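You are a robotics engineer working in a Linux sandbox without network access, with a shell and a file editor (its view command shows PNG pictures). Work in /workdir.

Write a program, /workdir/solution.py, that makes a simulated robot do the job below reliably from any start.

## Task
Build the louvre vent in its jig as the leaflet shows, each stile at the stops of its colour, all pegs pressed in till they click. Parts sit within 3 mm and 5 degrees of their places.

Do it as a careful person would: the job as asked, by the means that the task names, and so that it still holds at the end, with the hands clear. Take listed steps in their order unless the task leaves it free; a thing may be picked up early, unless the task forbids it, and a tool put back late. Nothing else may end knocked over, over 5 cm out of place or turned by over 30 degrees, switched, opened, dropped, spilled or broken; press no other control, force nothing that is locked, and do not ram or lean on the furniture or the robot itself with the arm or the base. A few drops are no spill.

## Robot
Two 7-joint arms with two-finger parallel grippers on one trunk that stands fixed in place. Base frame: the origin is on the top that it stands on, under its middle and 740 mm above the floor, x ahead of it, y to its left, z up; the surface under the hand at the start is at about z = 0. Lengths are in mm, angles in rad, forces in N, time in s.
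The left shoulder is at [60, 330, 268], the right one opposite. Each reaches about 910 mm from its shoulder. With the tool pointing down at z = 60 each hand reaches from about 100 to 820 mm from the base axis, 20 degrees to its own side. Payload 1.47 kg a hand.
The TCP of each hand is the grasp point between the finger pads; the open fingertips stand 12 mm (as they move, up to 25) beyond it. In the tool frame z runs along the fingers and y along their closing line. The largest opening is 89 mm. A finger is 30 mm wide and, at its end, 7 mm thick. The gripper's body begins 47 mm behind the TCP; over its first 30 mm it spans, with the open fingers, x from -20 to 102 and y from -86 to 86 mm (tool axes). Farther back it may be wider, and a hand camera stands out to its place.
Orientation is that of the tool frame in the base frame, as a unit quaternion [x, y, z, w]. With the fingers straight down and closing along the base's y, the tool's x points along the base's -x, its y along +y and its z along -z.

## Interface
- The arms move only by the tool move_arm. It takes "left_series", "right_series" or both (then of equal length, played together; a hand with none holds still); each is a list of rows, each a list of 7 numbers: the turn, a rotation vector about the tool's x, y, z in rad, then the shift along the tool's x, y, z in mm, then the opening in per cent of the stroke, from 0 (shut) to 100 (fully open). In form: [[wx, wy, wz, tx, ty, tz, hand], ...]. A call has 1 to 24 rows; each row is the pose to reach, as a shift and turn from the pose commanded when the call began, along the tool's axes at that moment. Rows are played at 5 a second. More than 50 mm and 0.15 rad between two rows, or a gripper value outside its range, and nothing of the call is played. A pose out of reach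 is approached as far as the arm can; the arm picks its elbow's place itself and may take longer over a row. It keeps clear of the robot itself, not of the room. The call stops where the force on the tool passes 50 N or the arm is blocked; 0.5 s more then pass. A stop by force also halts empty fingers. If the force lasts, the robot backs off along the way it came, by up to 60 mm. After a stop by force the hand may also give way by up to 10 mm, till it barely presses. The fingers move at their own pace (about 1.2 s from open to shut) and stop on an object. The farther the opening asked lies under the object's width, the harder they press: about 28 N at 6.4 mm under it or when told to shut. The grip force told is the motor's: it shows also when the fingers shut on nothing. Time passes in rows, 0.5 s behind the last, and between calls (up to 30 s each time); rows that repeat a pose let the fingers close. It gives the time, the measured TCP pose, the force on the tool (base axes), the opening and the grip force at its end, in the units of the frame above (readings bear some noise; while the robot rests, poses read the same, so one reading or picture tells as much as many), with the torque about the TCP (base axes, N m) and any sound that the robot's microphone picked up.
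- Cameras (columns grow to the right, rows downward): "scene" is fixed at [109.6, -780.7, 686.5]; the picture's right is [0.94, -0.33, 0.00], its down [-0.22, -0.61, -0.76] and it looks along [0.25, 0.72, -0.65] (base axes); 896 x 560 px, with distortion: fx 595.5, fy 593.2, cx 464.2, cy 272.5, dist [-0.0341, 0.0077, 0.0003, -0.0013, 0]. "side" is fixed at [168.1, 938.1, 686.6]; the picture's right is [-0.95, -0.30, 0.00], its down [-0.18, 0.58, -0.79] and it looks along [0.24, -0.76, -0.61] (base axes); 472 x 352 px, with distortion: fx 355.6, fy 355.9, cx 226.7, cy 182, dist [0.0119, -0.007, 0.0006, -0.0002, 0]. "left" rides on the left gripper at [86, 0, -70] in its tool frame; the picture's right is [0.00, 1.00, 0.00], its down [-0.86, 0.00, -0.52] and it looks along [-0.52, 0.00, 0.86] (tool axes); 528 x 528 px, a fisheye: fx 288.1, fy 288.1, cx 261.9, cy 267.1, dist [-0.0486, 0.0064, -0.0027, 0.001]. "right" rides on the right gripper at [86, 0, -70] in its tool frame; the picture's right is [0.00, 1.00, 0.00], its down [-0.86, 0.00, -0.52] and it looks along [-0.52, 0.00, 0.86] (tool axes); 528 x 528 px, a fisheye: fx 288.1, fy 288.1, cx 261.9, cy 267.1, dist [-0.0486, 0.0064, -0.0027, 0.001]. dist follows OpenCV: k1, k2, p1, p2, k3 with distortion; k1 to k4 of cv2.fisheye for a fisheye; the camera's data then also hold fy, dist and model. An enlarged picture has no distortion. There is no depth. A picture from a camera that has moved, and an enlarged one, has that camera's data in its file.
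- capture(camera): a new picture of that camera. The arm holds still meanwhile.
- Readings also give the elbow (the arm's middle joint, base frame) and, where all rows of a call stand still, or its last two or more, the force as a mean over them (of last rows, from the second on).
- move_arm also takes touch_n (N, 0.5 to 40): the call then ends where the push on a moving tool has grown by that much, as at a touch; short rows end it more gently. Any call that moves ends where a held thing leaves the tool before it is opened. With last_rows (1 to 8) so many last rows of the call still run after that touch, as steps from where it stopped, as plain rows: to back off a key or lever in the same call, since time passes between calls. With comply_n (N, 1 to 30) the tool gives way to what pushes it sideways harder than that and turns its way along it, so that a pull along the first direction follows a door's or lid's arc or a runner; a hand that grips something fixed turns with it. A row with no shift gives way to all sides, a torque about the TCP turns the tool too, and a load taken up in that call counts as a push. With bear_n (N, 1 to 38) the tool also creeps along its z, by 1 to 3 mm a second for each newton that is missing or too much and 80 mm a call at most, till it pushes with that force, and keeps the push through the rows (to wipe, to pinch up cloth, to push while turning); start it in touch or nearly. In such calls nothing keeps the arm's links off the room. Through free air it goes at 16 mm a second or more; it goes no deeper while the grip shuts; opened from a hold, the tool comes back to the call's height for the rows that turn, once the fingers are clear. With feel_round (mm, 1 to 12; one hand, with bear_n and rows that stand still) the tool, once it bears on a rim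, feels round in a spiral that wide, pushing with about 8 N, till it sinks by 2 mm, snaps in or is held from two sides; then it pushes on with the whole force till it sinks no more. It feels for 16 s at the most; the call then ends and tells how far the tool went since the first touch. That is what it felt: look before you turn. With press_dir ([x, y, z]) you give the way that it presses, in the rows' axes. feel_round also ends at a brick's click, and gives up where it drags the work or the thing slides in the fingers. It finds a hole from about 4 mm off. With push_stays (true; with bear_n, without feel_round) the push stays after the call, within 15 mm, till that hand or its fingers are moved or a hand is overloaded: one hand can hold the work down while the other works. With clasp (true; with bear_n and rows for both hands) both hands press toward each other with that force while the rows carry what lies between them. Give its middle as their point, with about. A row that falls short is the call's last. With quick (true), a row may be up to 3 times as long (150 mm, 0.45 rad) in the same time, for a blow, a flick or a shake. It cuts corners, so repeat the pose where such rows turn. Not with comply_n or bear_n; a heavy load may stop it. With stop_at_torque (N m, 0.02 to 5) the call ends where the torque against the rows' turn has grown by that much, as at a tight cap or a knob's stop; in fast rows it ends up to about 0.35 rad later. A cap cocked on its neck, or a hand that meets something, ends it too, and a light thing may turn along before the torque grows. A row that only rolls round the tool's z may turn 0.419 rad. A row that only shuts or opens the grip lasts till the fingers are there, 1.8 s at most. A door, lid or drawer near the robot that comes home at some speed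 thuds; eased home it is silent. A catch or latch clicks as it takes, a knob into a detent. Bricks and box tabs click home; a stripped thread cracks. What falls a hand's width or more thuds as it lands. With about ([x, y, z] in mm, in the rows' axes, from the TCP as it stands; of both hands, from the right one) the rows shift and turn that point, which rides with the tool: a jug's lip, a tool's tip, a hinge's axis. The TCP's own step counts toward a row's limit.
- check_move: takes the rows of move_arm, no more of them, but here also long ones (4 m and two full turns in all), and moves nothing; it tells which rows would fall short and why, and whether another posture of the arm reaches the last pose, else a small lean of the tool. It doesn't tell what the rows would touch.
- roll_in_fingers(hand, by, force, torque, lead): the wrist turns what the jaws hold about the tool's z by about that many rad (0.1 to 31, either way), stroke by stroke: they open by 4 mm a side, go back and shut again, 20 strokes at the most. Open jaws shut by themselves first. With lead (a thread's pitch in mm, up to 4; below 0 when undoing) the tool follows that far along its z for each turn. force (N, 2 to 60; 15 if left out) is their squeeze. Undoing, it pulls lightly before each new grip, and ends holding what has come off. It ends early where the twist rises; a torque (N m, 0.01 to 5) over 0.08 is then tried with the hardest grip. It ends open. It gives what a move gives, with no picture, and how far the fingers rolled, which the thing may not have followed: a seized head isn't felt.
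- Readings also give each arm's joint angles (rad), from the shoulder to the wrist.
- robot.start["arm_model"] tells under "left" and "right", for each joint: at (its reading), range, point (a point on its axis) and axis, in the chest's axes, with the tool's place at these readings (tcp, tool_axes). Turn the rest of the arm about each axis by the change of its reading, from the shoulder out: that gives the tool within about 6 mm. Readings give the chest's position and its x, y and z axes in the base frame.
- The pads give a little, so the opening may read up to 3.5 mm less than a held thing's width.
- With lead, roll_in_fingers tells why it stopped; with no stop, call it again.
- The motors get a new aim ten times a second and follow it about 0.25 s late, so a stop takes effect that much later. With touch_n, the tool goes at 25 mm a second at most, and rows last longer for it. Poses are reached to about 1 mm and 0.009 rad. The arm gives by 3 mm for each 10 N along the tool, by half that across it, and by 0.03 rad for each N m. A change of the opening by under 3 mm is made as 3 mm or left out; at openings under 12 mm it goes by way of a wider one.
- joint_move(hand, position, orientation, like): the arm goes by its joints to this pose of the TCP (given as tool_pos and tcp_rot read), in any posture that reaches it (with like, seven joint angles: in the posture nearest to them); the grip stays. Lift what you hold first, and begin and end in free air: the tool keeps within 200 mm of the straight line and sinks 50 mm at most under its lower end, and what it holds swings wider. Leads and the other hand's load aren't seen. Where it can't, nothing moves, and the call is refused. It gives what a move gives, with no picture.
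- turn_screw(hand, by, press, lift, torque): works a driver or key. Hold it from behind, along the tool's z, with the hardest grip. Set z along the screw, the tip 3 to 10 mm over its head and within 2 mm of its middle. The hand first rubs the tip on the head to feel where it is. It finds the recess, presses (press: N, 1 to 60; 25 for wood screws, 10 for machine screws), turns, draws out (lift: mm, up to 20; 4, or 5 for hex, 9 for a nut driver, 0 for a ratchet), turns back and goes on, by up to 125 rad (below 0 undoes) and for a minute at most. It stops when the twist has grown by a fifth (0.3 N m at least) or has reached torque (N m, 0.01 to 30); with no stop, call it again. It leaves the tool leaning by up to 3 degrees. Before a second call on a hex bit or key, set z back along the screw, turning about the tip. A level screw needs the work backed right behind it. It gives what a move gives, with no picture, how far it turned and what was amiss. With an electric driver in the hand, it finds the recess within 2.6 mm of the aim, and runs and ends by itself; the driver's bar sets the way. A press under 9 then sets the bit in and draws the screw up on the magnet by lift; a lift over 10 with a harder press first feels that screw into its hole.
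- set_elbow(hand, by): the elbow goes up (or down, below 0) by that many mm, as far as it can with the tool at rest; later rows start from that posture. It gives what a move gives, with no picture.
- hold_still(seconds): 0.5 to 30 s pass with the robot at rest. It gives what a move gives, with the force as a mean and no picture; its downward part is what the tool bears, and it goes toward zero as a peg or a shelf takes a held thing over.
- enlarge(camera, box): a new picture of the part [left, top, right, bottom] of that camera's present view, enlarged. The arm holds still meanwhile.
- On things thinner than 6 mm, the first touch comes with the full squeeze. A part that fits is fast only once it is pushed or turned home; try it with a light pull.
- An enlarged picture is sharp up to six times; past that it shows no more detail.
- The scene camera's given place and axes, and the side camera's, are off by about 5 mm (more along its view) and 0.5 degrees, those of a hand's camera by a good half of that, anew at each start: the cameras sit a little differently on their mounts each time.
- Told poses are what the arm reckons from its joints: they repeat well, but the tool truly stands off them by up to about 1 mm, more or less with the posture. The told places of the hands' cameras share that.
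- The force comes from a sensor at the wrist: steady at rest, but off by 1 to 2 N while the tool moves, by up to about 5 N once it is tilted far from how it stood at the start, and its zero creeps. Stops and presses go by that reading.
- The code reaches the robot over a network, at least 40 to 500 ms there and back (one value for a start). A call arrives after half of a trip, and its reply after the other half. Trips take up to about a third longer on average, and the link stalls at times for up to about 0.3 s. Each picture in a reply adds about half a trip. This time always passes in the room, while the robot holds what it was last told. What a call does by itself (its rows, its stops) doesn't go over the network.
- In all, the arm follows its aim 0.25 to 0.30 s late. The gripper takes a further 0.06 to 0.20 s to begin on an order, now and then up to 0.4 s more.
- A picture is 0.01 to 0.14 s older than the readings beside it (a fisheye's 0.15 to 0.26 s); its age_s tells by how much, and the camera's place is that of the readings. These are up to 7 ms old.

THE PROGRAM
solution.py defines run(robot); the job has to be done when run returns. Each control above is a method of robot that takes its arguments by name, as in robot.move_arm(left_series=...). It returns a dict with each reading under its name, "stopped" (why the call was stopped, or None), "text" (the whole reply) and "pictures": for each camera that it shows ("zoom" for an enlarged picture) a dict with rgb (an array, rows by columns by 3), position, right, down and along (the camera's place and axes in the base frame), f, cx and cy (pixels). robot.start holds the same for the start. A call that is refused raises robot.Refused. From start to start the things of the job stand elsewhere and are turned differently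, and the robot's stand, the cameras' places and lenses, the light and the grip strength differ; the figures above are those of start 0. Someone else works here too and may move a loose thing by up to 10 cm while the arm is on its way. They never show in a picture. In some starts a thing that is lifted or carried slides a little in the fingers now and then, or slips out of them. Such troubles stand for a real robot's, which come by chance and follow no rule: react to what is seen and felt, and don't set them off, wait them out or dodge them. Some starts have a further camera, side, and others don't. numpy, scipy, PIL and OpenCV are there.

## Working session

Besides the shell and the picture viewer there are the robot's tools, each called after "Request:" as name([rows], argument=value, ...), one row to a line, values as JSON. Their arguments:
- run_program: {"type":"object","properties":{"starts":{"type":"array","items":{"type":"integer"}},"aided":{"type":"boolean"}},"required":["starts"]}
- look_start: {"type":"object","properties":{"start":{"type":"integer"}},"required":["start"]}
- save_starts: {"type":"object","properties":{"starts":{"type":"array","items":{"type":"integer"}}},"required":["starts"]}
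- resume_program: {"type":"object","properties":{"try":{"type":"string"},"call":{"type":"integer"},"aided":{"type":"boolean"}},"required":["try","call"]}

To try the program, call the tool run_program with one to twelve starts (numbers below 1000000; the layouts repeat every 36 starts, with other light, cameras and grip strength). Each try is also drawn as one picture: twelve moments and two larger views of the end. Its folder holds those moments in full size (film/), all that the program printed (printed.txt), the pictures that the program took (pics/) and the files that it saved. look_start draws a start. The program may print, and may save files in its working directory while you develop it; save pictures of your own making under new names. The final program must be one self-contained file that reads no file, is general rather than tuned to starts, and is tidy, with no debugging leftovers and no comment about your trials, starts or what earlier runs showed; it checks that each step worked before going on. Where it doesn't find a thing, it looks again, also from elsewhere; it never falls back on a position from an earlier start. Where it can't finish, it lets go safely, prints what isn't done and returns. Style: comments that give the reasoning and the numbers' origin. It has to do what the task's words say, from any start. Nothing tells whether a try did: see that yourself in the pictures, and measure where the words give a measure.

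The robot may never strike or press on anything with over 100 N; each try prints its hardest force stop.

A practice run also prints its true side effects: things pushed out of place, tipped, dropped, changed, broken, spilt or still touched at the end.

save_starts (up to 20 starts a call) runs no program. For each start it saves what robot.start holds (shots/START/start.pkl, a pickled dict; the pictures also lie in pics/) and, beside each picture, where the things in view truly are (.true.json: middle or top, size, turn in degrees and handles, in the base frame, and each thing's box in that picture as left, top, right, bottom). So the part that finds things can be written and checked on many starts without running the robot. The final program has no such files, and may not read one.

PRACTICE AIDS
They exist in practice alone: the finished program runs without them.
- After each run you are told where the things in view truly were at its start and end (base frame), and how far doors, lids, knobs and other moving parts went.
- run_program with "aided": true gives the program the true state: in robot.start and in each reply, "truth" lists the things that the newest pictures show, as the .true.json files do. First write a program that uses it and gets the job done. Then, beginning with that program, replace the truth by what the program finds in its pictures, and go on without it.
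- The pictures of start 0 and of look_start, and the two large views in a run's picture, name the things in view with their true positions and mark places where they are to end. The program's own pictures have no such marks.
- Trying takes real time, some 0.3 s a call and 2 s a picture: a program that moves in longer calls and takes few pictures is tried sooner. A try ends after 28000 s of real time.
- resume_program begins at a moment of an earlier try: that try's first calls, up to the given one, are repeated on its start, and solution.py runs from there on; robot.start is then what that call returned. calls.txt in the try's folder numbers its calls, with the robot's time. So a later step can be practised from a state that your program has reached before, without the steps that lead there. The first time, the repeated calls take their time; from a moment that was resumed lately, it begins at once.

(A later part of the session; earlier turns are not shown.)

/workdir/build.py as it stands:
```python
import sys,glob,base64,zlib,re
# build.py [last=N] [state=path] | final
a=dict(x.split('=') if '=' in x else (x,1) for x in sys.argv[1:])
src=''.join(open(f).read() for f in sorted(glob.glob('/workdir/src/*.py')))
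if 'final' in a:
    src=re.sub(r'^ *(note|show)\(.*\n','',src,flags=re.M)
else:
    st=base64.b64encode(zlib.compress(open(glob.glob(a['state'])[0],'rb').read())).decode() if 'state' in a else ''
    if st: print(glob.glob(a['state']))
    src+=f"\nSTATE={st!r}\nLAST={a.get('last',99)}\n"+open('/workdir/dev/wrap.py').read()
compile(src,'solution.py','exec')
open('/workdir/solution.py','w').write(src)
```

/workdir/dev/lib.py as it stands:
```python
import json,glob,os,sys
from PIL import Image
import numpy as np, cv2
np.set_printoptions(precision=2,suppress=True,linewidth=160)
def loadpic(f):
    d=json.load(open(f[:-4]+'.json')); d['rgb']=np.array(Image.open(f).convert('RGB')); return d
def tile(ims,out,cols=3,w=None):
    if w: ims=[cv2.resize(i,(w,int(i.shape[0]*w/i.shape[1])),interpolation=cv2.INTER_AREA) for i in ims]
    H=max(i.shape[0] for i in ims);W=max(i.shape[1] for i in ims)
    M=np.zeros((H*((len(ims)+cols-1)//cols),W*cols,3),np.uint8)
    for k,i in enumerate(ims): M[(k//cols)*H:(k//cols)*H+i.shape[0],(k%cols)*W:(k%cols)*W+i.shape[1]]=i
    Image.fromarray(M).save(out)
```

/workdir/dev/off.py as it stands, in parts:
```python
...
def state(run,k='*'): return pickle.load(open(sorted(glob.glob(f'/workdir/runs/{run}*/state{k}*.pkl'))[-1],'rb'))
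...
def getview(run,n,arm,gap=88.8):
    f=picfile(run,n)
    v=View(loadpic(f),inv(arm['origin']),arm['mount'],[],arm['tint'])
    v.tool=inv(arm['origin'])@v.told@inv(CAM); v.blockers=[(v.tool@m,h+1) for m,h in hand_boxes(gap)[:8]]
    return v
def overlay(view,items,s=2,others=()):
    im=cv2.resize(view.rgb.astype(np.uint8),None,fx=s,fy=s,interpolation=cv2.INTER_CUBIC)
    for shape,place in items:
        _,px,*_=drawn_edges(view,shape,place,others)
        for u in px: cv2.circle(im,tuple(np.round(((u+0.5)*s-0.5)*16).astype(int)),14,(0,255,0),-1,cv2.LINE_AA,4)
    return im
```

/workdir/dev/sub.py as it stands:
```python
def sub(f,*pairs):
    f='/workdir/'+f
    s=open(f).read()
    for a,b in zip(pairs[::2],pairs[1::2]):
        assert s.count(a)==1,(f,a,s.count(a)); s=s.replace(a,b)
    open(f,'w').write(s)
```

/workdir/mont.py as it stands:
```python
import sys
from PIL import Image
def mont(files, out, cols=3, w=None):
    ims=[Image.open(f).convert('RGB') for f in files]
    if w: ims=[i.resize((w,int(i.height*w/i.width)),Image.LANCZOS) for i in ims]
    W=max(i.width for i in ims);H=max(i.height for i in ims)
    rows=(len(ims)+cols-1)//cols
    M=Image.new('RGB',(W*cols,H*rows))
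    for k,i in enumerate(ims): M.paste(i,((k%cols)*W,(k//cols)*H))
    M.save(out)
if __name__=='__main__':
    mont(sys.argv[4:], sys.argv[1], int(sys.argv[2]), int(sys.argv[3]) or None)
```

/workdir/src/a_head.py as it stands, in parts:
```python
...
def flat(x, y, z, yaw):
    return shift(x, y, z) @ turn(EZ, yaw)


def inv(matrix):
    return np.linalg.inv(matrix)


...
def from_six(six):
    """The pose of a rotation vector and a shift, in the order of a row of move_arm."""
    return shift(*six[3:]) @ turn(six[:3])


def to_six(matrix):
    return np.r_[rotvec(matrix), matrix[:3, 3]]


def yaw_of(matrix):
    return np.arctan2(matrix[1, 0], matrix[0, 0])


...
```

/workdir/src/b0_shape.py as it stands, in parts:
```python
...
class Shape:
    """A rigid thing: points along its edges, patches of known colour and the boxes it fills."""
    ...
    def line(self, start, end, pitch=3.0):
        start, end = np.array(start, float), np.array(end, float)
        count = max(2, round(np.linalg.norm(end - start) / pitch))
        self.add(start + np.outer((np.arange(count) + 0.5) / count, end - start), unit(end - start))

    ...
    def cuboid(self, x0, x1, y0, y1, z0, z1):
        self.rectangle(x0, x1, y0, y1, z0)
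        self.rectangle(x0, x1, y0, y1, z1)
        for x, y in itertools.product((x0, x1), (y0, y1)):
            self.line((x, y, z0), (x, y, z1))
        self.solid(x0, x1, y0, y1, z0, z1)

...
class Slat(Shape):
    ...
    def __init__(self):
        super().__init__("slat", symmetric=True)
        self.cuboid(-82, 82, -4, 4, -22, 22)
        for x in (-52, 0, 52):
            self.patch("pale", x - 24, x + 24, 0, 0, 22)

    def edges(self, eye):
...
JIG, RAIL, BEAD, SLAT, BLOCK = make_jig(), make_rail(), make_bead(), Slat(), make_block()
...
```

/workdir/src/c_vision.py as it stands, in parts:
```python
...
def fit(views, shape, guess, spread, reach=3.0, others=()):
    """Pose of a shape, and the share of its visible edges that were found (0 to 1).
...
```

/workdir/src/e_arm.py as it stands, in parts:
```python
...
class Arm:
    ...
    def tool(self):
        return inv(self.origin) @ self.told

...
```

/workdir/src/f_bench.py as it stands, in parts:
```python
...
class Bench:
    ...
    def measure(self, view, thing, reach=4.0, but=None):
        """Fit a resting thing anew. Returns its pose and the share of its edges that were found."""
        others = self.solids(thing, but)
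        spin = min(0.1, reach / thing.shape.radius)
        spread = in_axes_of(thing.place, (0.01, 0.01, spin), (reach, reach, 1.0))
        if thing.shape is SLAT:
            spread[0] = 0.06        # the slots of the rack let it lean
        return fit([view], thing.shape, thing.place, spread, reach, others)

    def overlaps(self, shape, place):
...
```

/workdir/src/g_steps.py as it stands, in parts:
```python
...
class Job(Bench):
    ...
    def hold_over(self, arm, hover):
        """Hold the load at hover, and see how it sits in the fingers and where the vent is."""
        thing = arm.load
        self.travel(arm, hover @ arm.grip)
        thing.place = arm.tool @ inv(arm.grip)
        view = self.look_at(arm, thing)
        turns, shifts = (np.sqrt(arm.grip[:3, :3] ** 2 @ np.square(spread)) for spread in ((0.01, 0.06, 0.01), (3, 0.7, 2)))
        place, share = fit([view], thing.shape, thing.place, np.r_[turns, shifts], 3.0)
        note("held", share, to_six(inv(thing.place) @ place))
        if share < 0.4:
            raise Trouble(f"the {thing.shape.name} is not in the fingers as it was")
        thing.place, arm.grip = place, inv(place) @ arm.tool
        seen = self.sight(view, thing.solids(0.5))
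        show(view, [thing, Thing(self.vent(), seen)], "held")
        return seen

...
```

View /tmp/a.png

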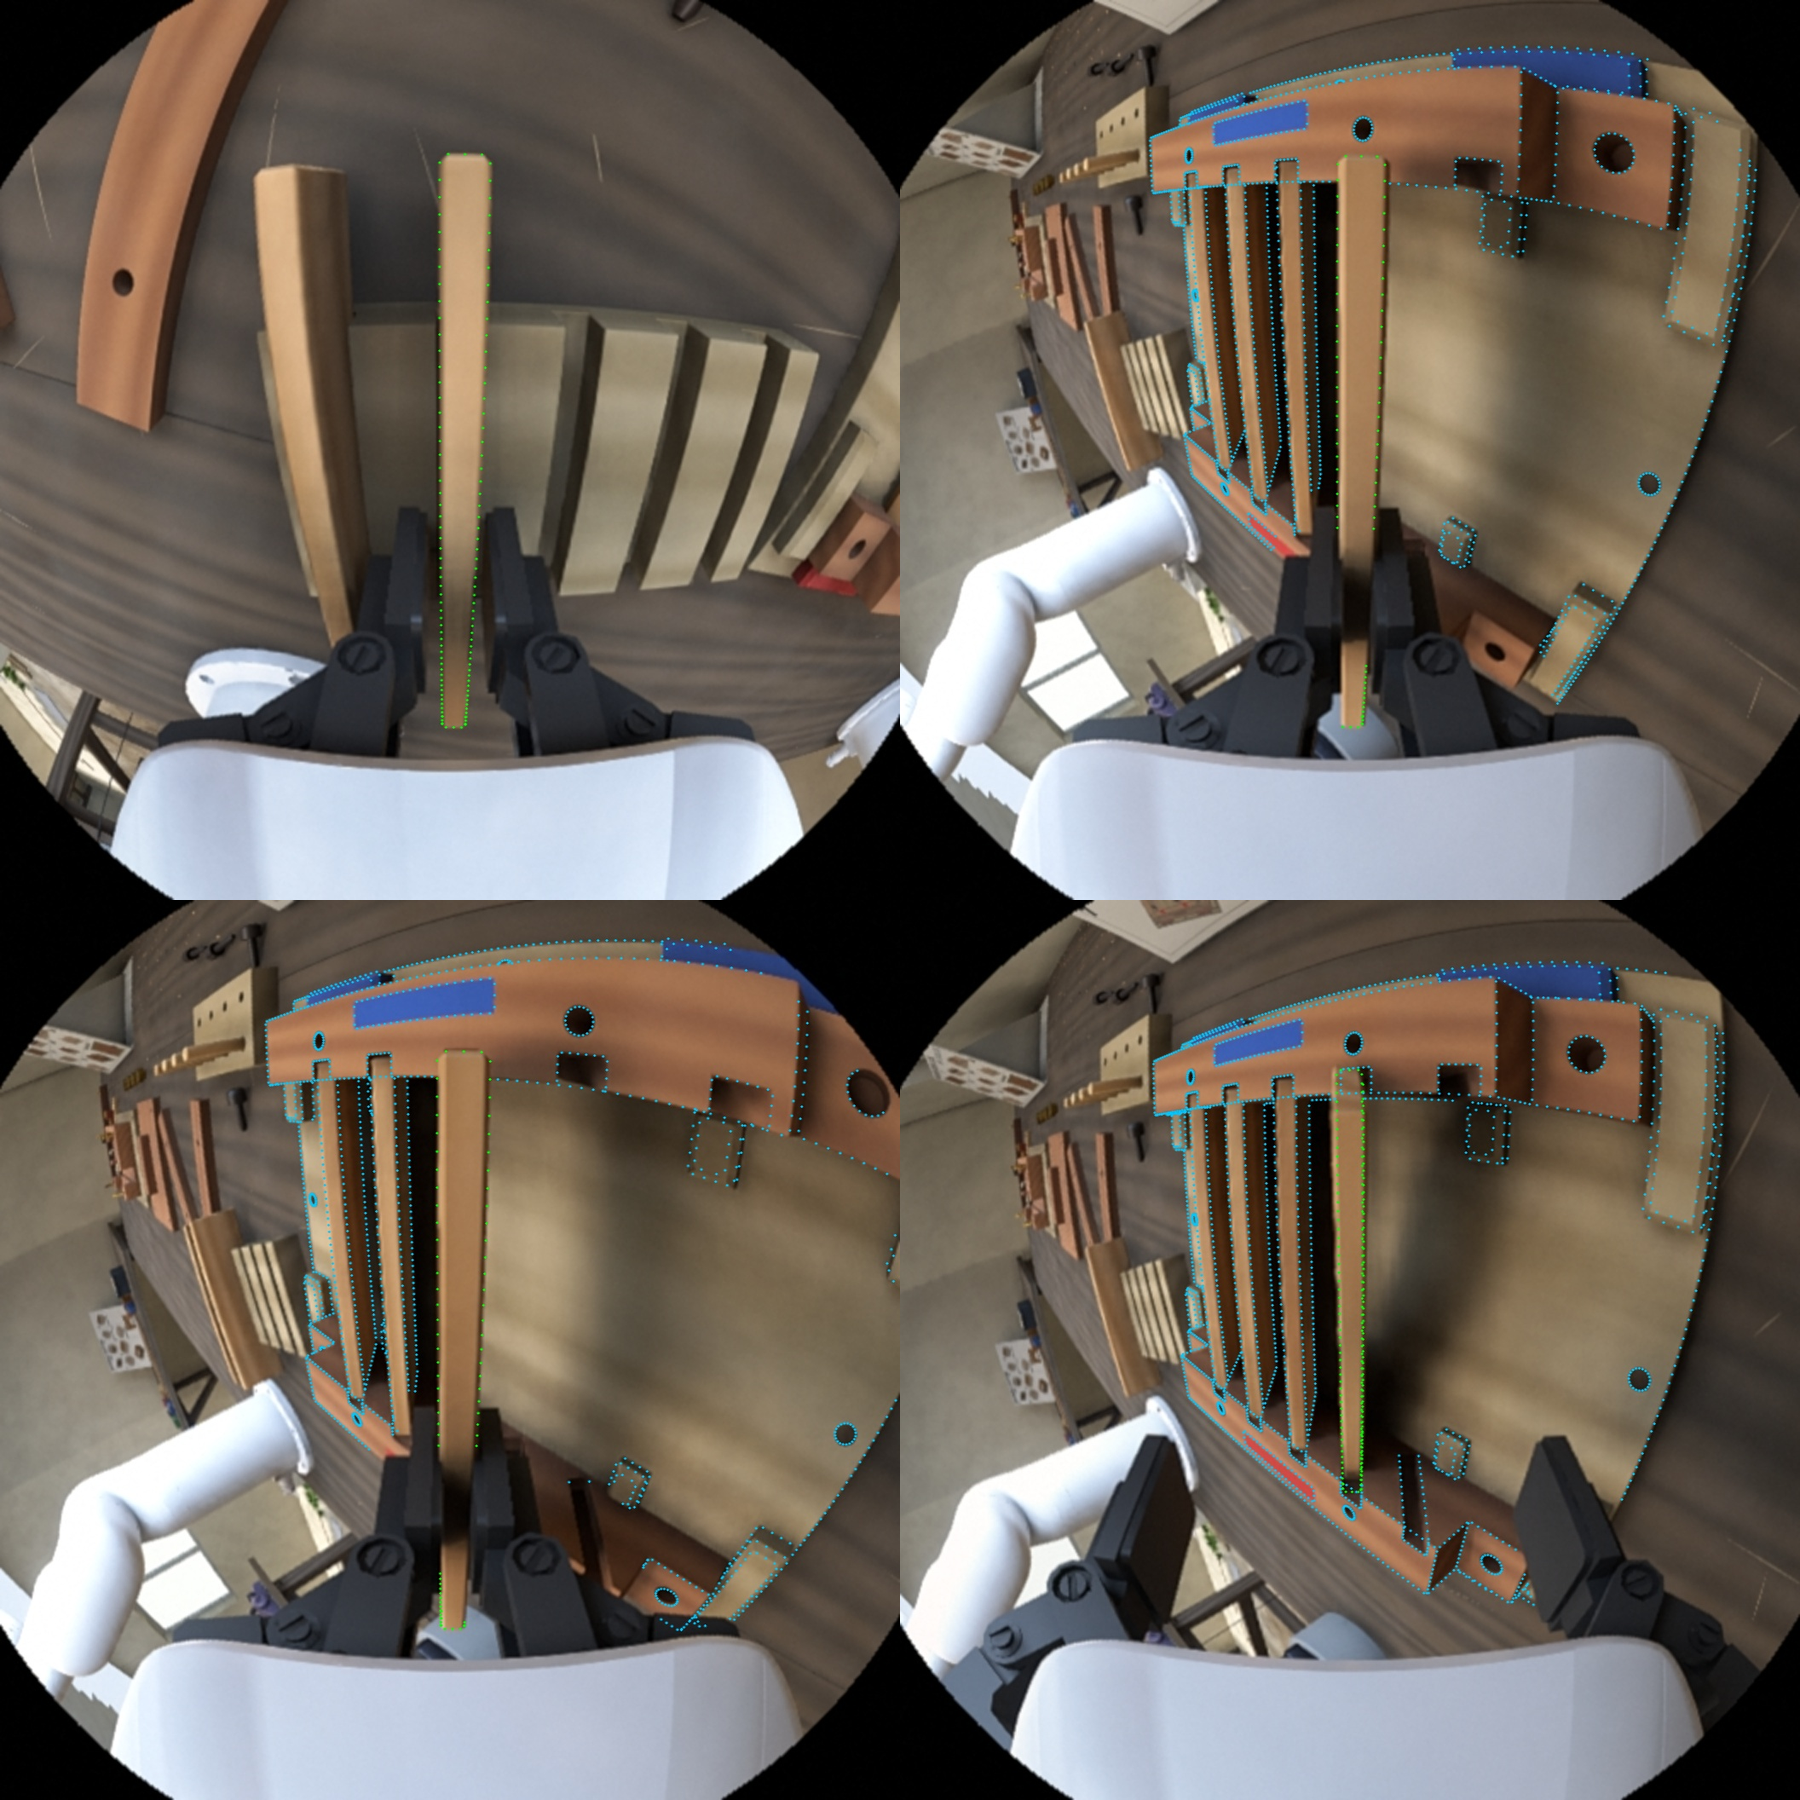

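```bash
cd /workdir; cat dev/sub.py; python3 - <<'E'
import sys; sys.path.insert(0,'dev')
from sub import sub
sub('src/b0_shape.py','''        self.cuboid(-82, 82, -4, 4, -22, 22)
''','''        self.cuboid(-82, 82, -4, 4, -22, 22)
        for x in (-82, 82):     # seen edge-on, only its ends tell where it is along and across
            self.line((x, -2.5, 22), (x, 2.5, 22), 0.25)
''')
E
cat > dev/x4.py <<'E'
from off import *
np.set_printoptions(precision=2,suppress=True,linewidth=200)
st=state('010','07'); arm=st['arms'][0]
def f6(a): return f"<{np.degrees(a[:3]).round(1)} {a[3:].round(1)}>"
g=from_six(np.array([-np.pi,0,0,-12,0,26.8]))
for a,b in ((98,103),(115,120),(132,137),(149,154),(166,171)):
    for n,gap in ((a,14),(b,8)):
        v=getview('010',n,arm,gap)
        guess=v.tool@inv(g)
        for sp in (0.06,1e-4):
            p,s=fit([v],SLAT,guess,[0.02,sp,0.01,3,0.7,2],3.0)
            print(n,f"{s:.2f}",f6(to_six(inv(guess)@p)),end='   ')
        print()
E
python3 dev/x4.py
```

```text
def sub(f,*pairs):
    f='/workdir/'+f
    s=open(f).read()
    for a,b in zip(pairs[::2],pairs[1::2]):
        assert s.count(a)==1,(f,a,s.count(a)); s=s.replace(a,b)
    open(f,'w').write(s)
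98 0.80 <[0.4 2.3 0.3] [ 0.4 -0.1 -1.1]>   98 0.79 <[0.2 0.  0.2] [ 0.7 -0.2  1.8]>   
103 0.84 <[-0.3  2.6 -0.4] [-0.6  0.3 -3.1]>   103 0.76 <[-0.3  0.  -0.5] [-0.2  0.4  0.1]>   
115 0.80 <[-0.3  1.2 -0.2] [ 1.2 -0.   1. ]>   115 0.79 <[-0.2  0.  -0.1] [ 1.4 -0.   2.5]>   
120 0.89 <[-0.4 -0.6 -0.4] [1.3 0.2 3. ]>   120 0.88 <[-0.5 -0.  -0.4] [1.2 0.2 2.3]>   
132 0.86 <[ 0.3  3.4 -0. ] [ 0.3 -1.  -3. ]>   132 0.82 <[0.4 0.  0. ] [ 0.7 -1.1  1.2]>   
137 0.93 <[ 0.1 -0.5  0. ] [1.4 0.  2.1]>   137 0.91 <[ 0. -0.  0.] [1.3 0.  1.6]>   
149 0.82 <[0.1 1.6 0.2] [ 0.7 -0.4 -1.2]>   149 0.80 <[0.  0.  0.1] [ 0.9 -0.3  0.8]>   
154 0.85 <[-0.4 -0.7 -0.4] [0.8 0.3 1.5]>   154 0.84 <[-0.5 -0.  -0.4] [0.6 0.2 0.6]>   
166 0.85 <[0.8 1.  0.2] [ 0.4 -0.2 -1. ]>   166 0.82 <[0.9 0.  0.3] [ 0.5 -0.1  0.2]>   
171 0.87 <[-0.4 -0.5 -0.5] [0.2 0.3 1. ]>   171 0.86 <[-0.4 -0.  -0.5] [0.1 0.3 0.4]>   
```

```bash
cd /workdir; python3 - <<'E'
import sys; sys.path.insert(0,'dev')
from sub import sub
sub('src/f_bench.py','''            spread[0] = 0.06        # the slots of the rack let it lean
''','''            spread[[0, 1, 5]] = 0.06, 0, 1.5        # its slot in the rack lets it lean, but holds it level
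''')
sub('src/g_steps.py','''        place, share = fit([view], thing.shape, thing.place, np.r_[turns, shifts], 3.0)
''','''        if thing.shape is SLAT:
            turns[1] = 0
        place, share = fit([view], thing.shape, thing.place, np.r_[turns, shifts], 3.0)
''')
E
python3 build.py state=runs/010_start0/state06*
```

```text
['runs/010_start0/state06_143.pkl']
```

Request:
resume_program(try="010_start0", call=143)

```text
start 0: the program ran to its end; ended at 312 s after 70 calls; force stops 0; side effects: none; picture: runs/011_start0/film.png
truly, at the start (base frame, mm): red-marked stile middle [383.0, -179.0, 20.0], turned -3.0 degrees; lapped rail middle [411.0, -323.0, 20.0], turned 90.0 degrees; cover bead middle [335.0, 402.0, 6.0], turned -4.0 degrees; blue-marked stile middle [339.0, -241.0, 20.0], turned 4.0 degrees; lapped rail middle [366.0, -413.0, 20.0], turned 77.0 degrees; cover bead middle [335.0, 534.0, 6.0], turned -151.0 degrees; louvre slat middle [242.0, 328.0, 30.0], turned 93.0 degrees; louvre slat middle [251.0, 300.0, 30.0], turned 93.0 degrees; louvre slat middle [261.0, 271.0, 30.0], turned 93.0 degrees; louvre slat middle [270.0, 242.0, 30.0], turned 93.0 degrees; louvre slat middle [279.0, 214.0, 30.0], turned 93.0 degrees; corner peg middle [472.0, 331.0, 35.0], turned -90.0 degrees; button peg middle [597.0, 386.0, 6.0], turned -50.0 degrees; corner peg middle [472.0, 297.0, 35.0], turned -90.0 degrees; button peg middle [421.0, 280.0, 6.0], turned 124.0 degrees; corner peg middle [472.0, 263.0, 35.0], turned -90.0 degrees
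truly, at the end (base frame, mm): red-marked stile middle [253.0, -7.0, 42.0], turned -83.0 degrees; lapped rail middle [364.0, -122.0, 42.0], turned -85.0 degrees; cover bead middle [335.0, 402.0, 6.0], turned -4.0 degrees; blue-marked stile middle [456.0, 6.0, 37.0], turned -90.0 degrees; lapped rail middle [366.0, -413.0, 20.0], turned 77.0 degrees; cover bead middle [335.0, 534.0, 6.0], turned -151.0 degrees; louvre slat middle [360.0, -65.0, 35.0], turned 85.0 degrees; louvre slat middle [365.0, -32.0, 35.0], turned 87.0 degrees; louvre slat middle [260.0, 271.0, 30.0], turned -70.0 degrees; louvre slat middle [364.0, 44.0, 33.0], turned 85.0 degrees; louvre slat middle [355.0, 107.0, 19.0], turned 78.0 degrees; corner peg middle [472.0, 331.0, 35.0], turned -90.0 degrees; button peg middle [597.0, 386.0, 6.0], turned -50.0 degrees; corner peg middle [472.0, 297.0, 35.0], turned -90.0 degrees; button peg middle [421.0, 280.0, 6.0], turned 124.0 degrees; corner peg middle [472.0, 263.0, 35.0], turned -90.0 degrees
slat 4 0s
[145] take <[-180.    0.    0.] [-12.    0.   26.8]> (8, 14, np.float64(1.0))
[148] confirm slat right 0.93 <[0.4 0.  0. ] [ 0.1  0.3 -0.2]>
[150] confirm slat right 0.80 <[ 0.1  0.  -0.2] [-0.5  0.1  0.4]>
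[155] held 0.85 <[ 0.1  0.  -0. ] [-0.  -0.6  0.6]>
[155] sight 0.58 <[-0.2  0.7  0. ] [ 1.6 -0.5  1.8]>
[157] in <[ 0.1 -0.4 -0.1] [-0.6 -0.3  0. ]> [-0.6 -1.3  1.5]
[161] sight 0.61 <[-0.1  0.8  0.1] [ 0.7 -0.5  1.7]>
[161] inspect slat 0.94 <[ 0.2 -0.4  0.4] [ 1.1 -0.1  0.5]> 1.72
[161] ===== 7 slat 5 31s
[163] take <[-180.    0.    0.] [-12.    0.   26.8]> (8, 18, np.float64(0.0))
[165] confirm slat right 0.91 <[-0.1  0.   0.1] [0.2 0.6 0.8]>
[167] confirm slat right 0.83 <[0.8 0.  0.2] [-1.1 -0.  -1.1]>
[172] held 0.84 <[ 0.2  0.  -0.3] [ 0.   0.2 -0.4]>
[172] sight 0.64 <[-0.   0.7  0.2] [ 0.5 -0.7  2.1]>
[174] in <[ 0.1 -0.5 -0.2] [0.1 0.2 1.4]> [ 0.3 -1.1  1.9]
[178] sight 0.63 <[0.1 0.9 0.1] [ 0.4 -0.6  2.1]>
[178] inspect slat 0.95 <[ 0.2 -1.8  0.1] [0.4 0.3 1. ]> 3.77
slat 5: the slat is not in its seat
[180] take <[-180.    0.    0.] [-12.    0.   26.8]> (8, 18, np.float64(0.0))
[182] confirm slat right 0.91 <[-0.3 -0.  -0.6] [0.7 0.6 0.5]>
[184] confirm slat right 0.78 <[0.8 0.  0.2] [-0.  0. -4.]>
[189] held 0.82 <[-0.3  0.  -0.3] [0.5 0.4 5.9]>
[189] sight 0.33 <[0.2 0.2 0.2] [-0.3 -1.1  0.8]>
[191] in <[ 2.1  0.4 -0.2] [-1.4  2.6 30.8]> [-2.  -1.8  1.1]
[195] sight 0.47 <[-0.   0.4  0.1] [ 0.3 -0.5  0.7]>
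[195] inspect slat 0.49 <[ 0.5  0.  -0.5] [-0.9 -0.8  0.8]> 2.13
[195] ===== 8 rail 97s
[197] take <[-178.6    0.   -22.4] [-6.1 -0.  54.6]> (30, 44, np.float64(2.0))
[199] confirm rail right 0.93 <[-0.1 -0.  -0. ] [-0.5 -0.4  0.1]>
[201] confirm rail right 0.92 <[0.1 0.  0. ] [-0.1 -0.2 -0.5]>
[207] held 0.81 <[-0.3  1.5 -0. ] [ 3.3  0.7 -3.5]>
[207] sight 0.34 <[ 0.  -0.1  0.1] [ 1.  -0.1 -0.1]>
[209] in <[-0.1 -2.5  0. ] [ 0.7  1.7 29.7]> [ 0.  -0.3 -1.1]
[213] sight 0.35 <[-0.2 -0.1 -0.3] [ 0.  -2.3  2.4]>
[213] inspect rail 0.33 <[ 0.4  2.5 -0.1] [-2.4 -1.2  0.5]> 5.56
rail: the rail is not in its seat
rail: no hand can bring the rail to its place
rail: no hand can bring the rail to its place
rail: no hand can bring the rail to its place
Traceback (most recent call last):
  File "solution.py", line 1433, in run
    (job.attempt(name, step) if hasattr(job, 'attempt') else step())
     ~~~~~~~~~~~^^^^^^^^^^^^
  File "solution.py", line 1343, in attempt
    raise Trouble(name)
<run_path>.Trouble: rail

[213] end 132s cpu 9s
```

```bash
cd /workdir; R=runs/011_start0; python3 mont.py /tmp/a.png 3 600 $R/o0178_inspect.jpg $R/o0182_take.jpg $R/o0184_take.jpg $R/o0189_held.jpg $R/o0195_inspect.jpg $R/o0207_held.jpg; grep -E '^(17[3-9]|18[0-9]|19[0-2]) ' $R/log.txt | cut -c1-200
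```

```text
173 move_arm right {'right_series': 1} 1.4s 255.4 [ 354.3 -119.7   99.1] [ 0.5 -0.8  0.5] 8.0 [ 0.46 -0.12 -0.18  2.71  1.19  0.81 -0.72] None
174 move_arm right {'right_series': 21, 'touch_n': 12} 12.2s 260.6 [353.9 -78.2  55.9] [ 0.3 -1.1  1.9] 8.0 [ 0.55  0.06 -0.09  2.67  1.56  0.68 -0.94] stopped in row 21 (right hand): the force on the
175 move_arm right {'right_series': 1} 1.6s 261.6 [354.  -78.3  55.8] [ 0.6 -0.8  1. ] 14.0 [ 0.54  0.06 -0.09  2.66  1.54  0.69 -0.94] None {'left_mean force': [0.16, 0.31, -0.25], 'right_mean force'
176 move_arm right {'right_series': 3} 1.3s 263.1 [353.9 -95.9  73.6] [ 0.9 -0.8  0.9] 14.0 [ 0.51 -0.03 -0.12  2.7   1.43  0.71 -0.87] None
177 move_arm right {'right_series': 4} 1.3s 265.1 [ 353.9 -120.3   98.5] [ 0.5 -0.6  1.1] 88.8 [ 0.46 -0.15 -0.16  2.74  1.26  0.75 -0.75] None
178 capture None {'camera': 'right'} 0.7s
179 check_move right {'right_series': 2} 0.3s every row is in reach
180 check_move right {'right_series': 2} 0.2s every row is in reach
181 move_arm right {'right_series': 4} 1.0s 267.4 [ 348.7 -126.1  100.9] [ 0.6 -0.7  1.2] 17.5 [ 0.46 -0.2  -0.16  2.79  1.31  0.73 -0.81] None
182 capture None {'camera': 'right'} 0.7s
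183 move_arm right {'right_series': 4, 'touch_n': 6} 2.5s 271.3 [351.7 -75.1  52.1] [ 0.6 -1.1  0.8] 17.5 [ 0.55  0.06 -0.07  2.68  1.67  0.67 -1.03] None
184 capture None {'camera': 'right'} 0.7s
185 move_arm right {'right_series': 1} 1.7s 272.8 [351.8 -75.   52.3] [ 0.8 -0.4  1.3] 8.0 [ 0.56  0.06 -0.07  2.68  1.66  0.66 -1.01] None {'left_mean force': [0.15, 0.29, -0.25], 'right_mean force':
186 move_arm right {'right_series': 3} 2.5s 274.1 [350.8 -75.9  87.7] [ 0.3 -1.2 -3.9] 8.5 [ 0.55 -0.08 -0.07  2.71  1.5   0.64 -0.82] None
187 check_move right {'right_series': 2} 0.3s every row is in reach
188 move_arm right {'right_series': 6} 3.1s 276.2 [ 351.6 -125.6  103.4] [ 0.6 -1.  -3.4] 8.5 [ 0.44 -0.16 -0.17  2.73  1.18  0.8  -0.72] None
189 capture None {'camera': 'right'} 1.1s
190 move_arm right {'right_series': 1} 1.7s 277.4 [ 351.2 -117.4   94.5] [ 0.2 -0.4 -3. ] 8.5 [ 0.46 -0.11 -0.16  2.72  1.23  0.79 -0.76] None
191 move_arm right {'right_series': 21, 'touch_n': 12} 7.1s 281.0 [350.2 -95.7  72.9] [-2.  -1.8  1.1] 8.0 [ 0.5  -0.02 -0.12  2.71  1.47  0.75 -0.93] stopped in row 15 (right hand): the force on the 
192 move_arm right {'right_series': 1} 3.1s 283.2 [350.1 -95.8  73.6] [ 0.7 -0.9  0.9] 14.0 [ 0.49 -0.02 -0.12  2.71  1.47  0.76 -0.92] None {'left_mean force': [0.09, 0.37, -0.28], 'right_mean force'
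```

View /tmp/a.png

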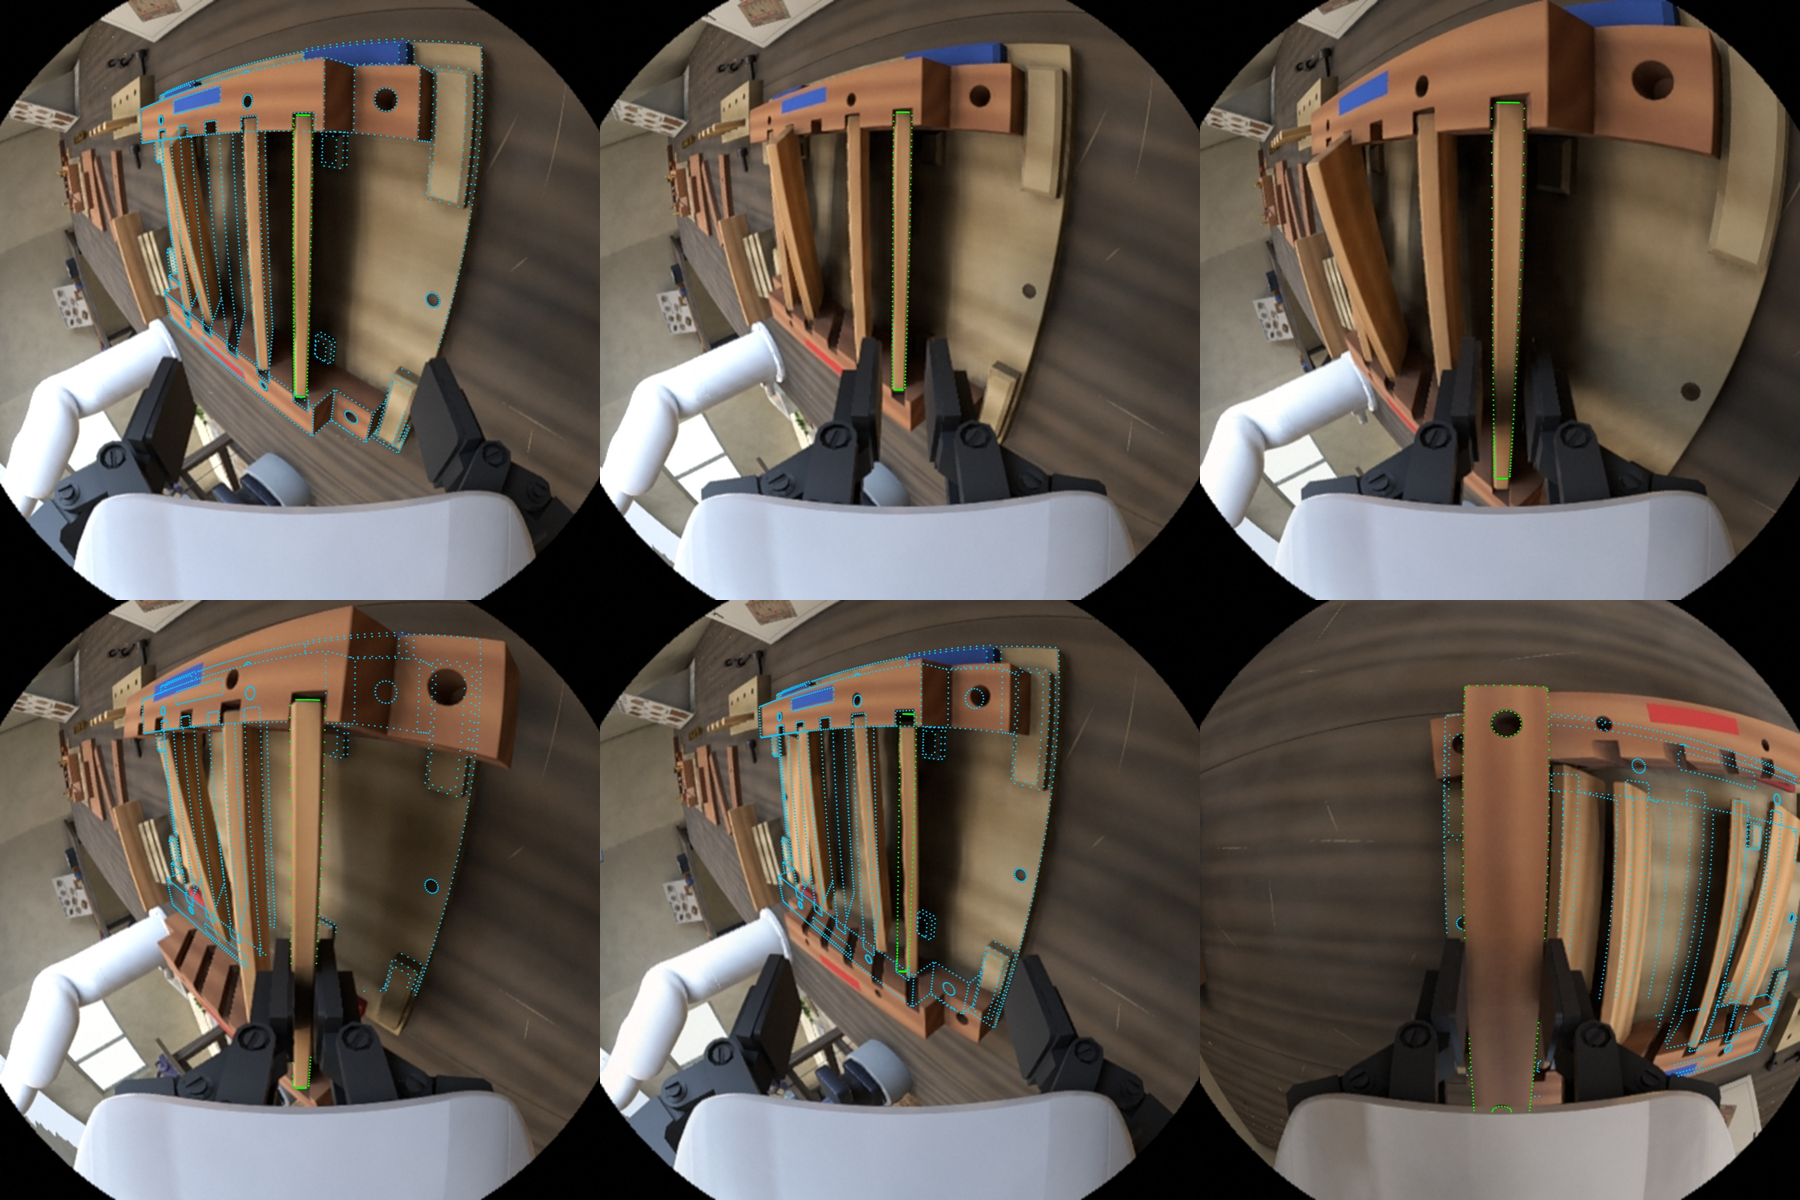

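```bash
cd /workdir; cat > dev/x5.py <<'E'
from off import *
np.set_printoptions(precision=2,suppress=True,linewidth=200)
st=state('010','03'); arm=st['arms'][0]
sl=[d['place'] for n,d in st['things'] if n=='slat']
sl.sort(key=lambda p:p[1,3])
for p in sl: print(p[:3,3],np.degrees(yaw_of(p)))
mid=flat(*np.mean([p[:2,3] for p in sl],0),0,yaw_of(sl[2]))
def rack(a,b,h):
    r=Shape('rack'); r.cuboid(-a,a,-b,b,0,h)
    for k in range(-2,3):
        for s in (-1,1): r.line((-a,30*k+s*4.8,h),(a,30*k+s*4.8,h))
    return r
vs=[getview('010',n,arm,g) for n,g in ((164,18),(166,18),(181,18),(147,14))]
best=[]
for a in (28,30,32,35):
  for b in (72,75,78,80):
    for h in (18,20,22,24):
        p,s=fit(vs[:3],rack(a,b,h),mid,[0.003,0.003,0.03,4,4,0.5],3)
        best.append((s,a,b,h,to_six(inv(mid)@p)))
best.sort(key=lambda t:-t[0])
for b in best[:6]: print(b)
_,a,b,h,six=best[0]
ims=[overlay(v,[(rack(a,b,h),mid@from_six(six))]) for v in vs[:2]]
Image.fromarray(np.hstack(ims)).resize((1500,750)).save('/tmp/a.png')
E
python3 dev/x5.py; grep -l zoom -r runs/00[78]_start0/calls.txt; ls runs/008_start0/pics | grep zoom
```

```text
[-86.73 198.28  30.17] 18.128546455149834
[-96.35 225.73  28.98] 18.010955954885077
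[-104.48  255.11   29.6 ] 17.827863532455655
[-114.    284.28   29.89] 17.886751418940502
[-122.89  312.6    29.99] 17.654609200172597
(np.float64(0.5396139429129336), 35, 78, 24, array([ 0.  ,  0.  ,  0.  ,  2.88, -0.11, -1.93]))
(np.float64(0.5342990420058001), 35, 78, 20, array([ 0.  ,  0.  ,  0.  ,  3.98, -0.22,  1.9 ]))
(np.float64(0.533081024874968), 35, 78, 22, array([ 0.  ,  0.  ,  0.  ,  3.42, -0.18, -0.03]))
(np.float64(0.5113552379345165), 35, 78, 18, array([-0.  ,  0.  ,  0.  ,  4.38, -0.51,  3.48]))
(np.float64(0.505514217257705), 35, 80, 24, array([ 0.01,  0.  ,  0.  ,  2.95,  0.07, -1.77]))
(np.float64(0.5017474389832086), 35, 80, 22, array([ 0.  ,  0.  ,  0.  ,  3.46, -0.02,  0.1 ]))
059_zoom.json
059_zoom.png
```

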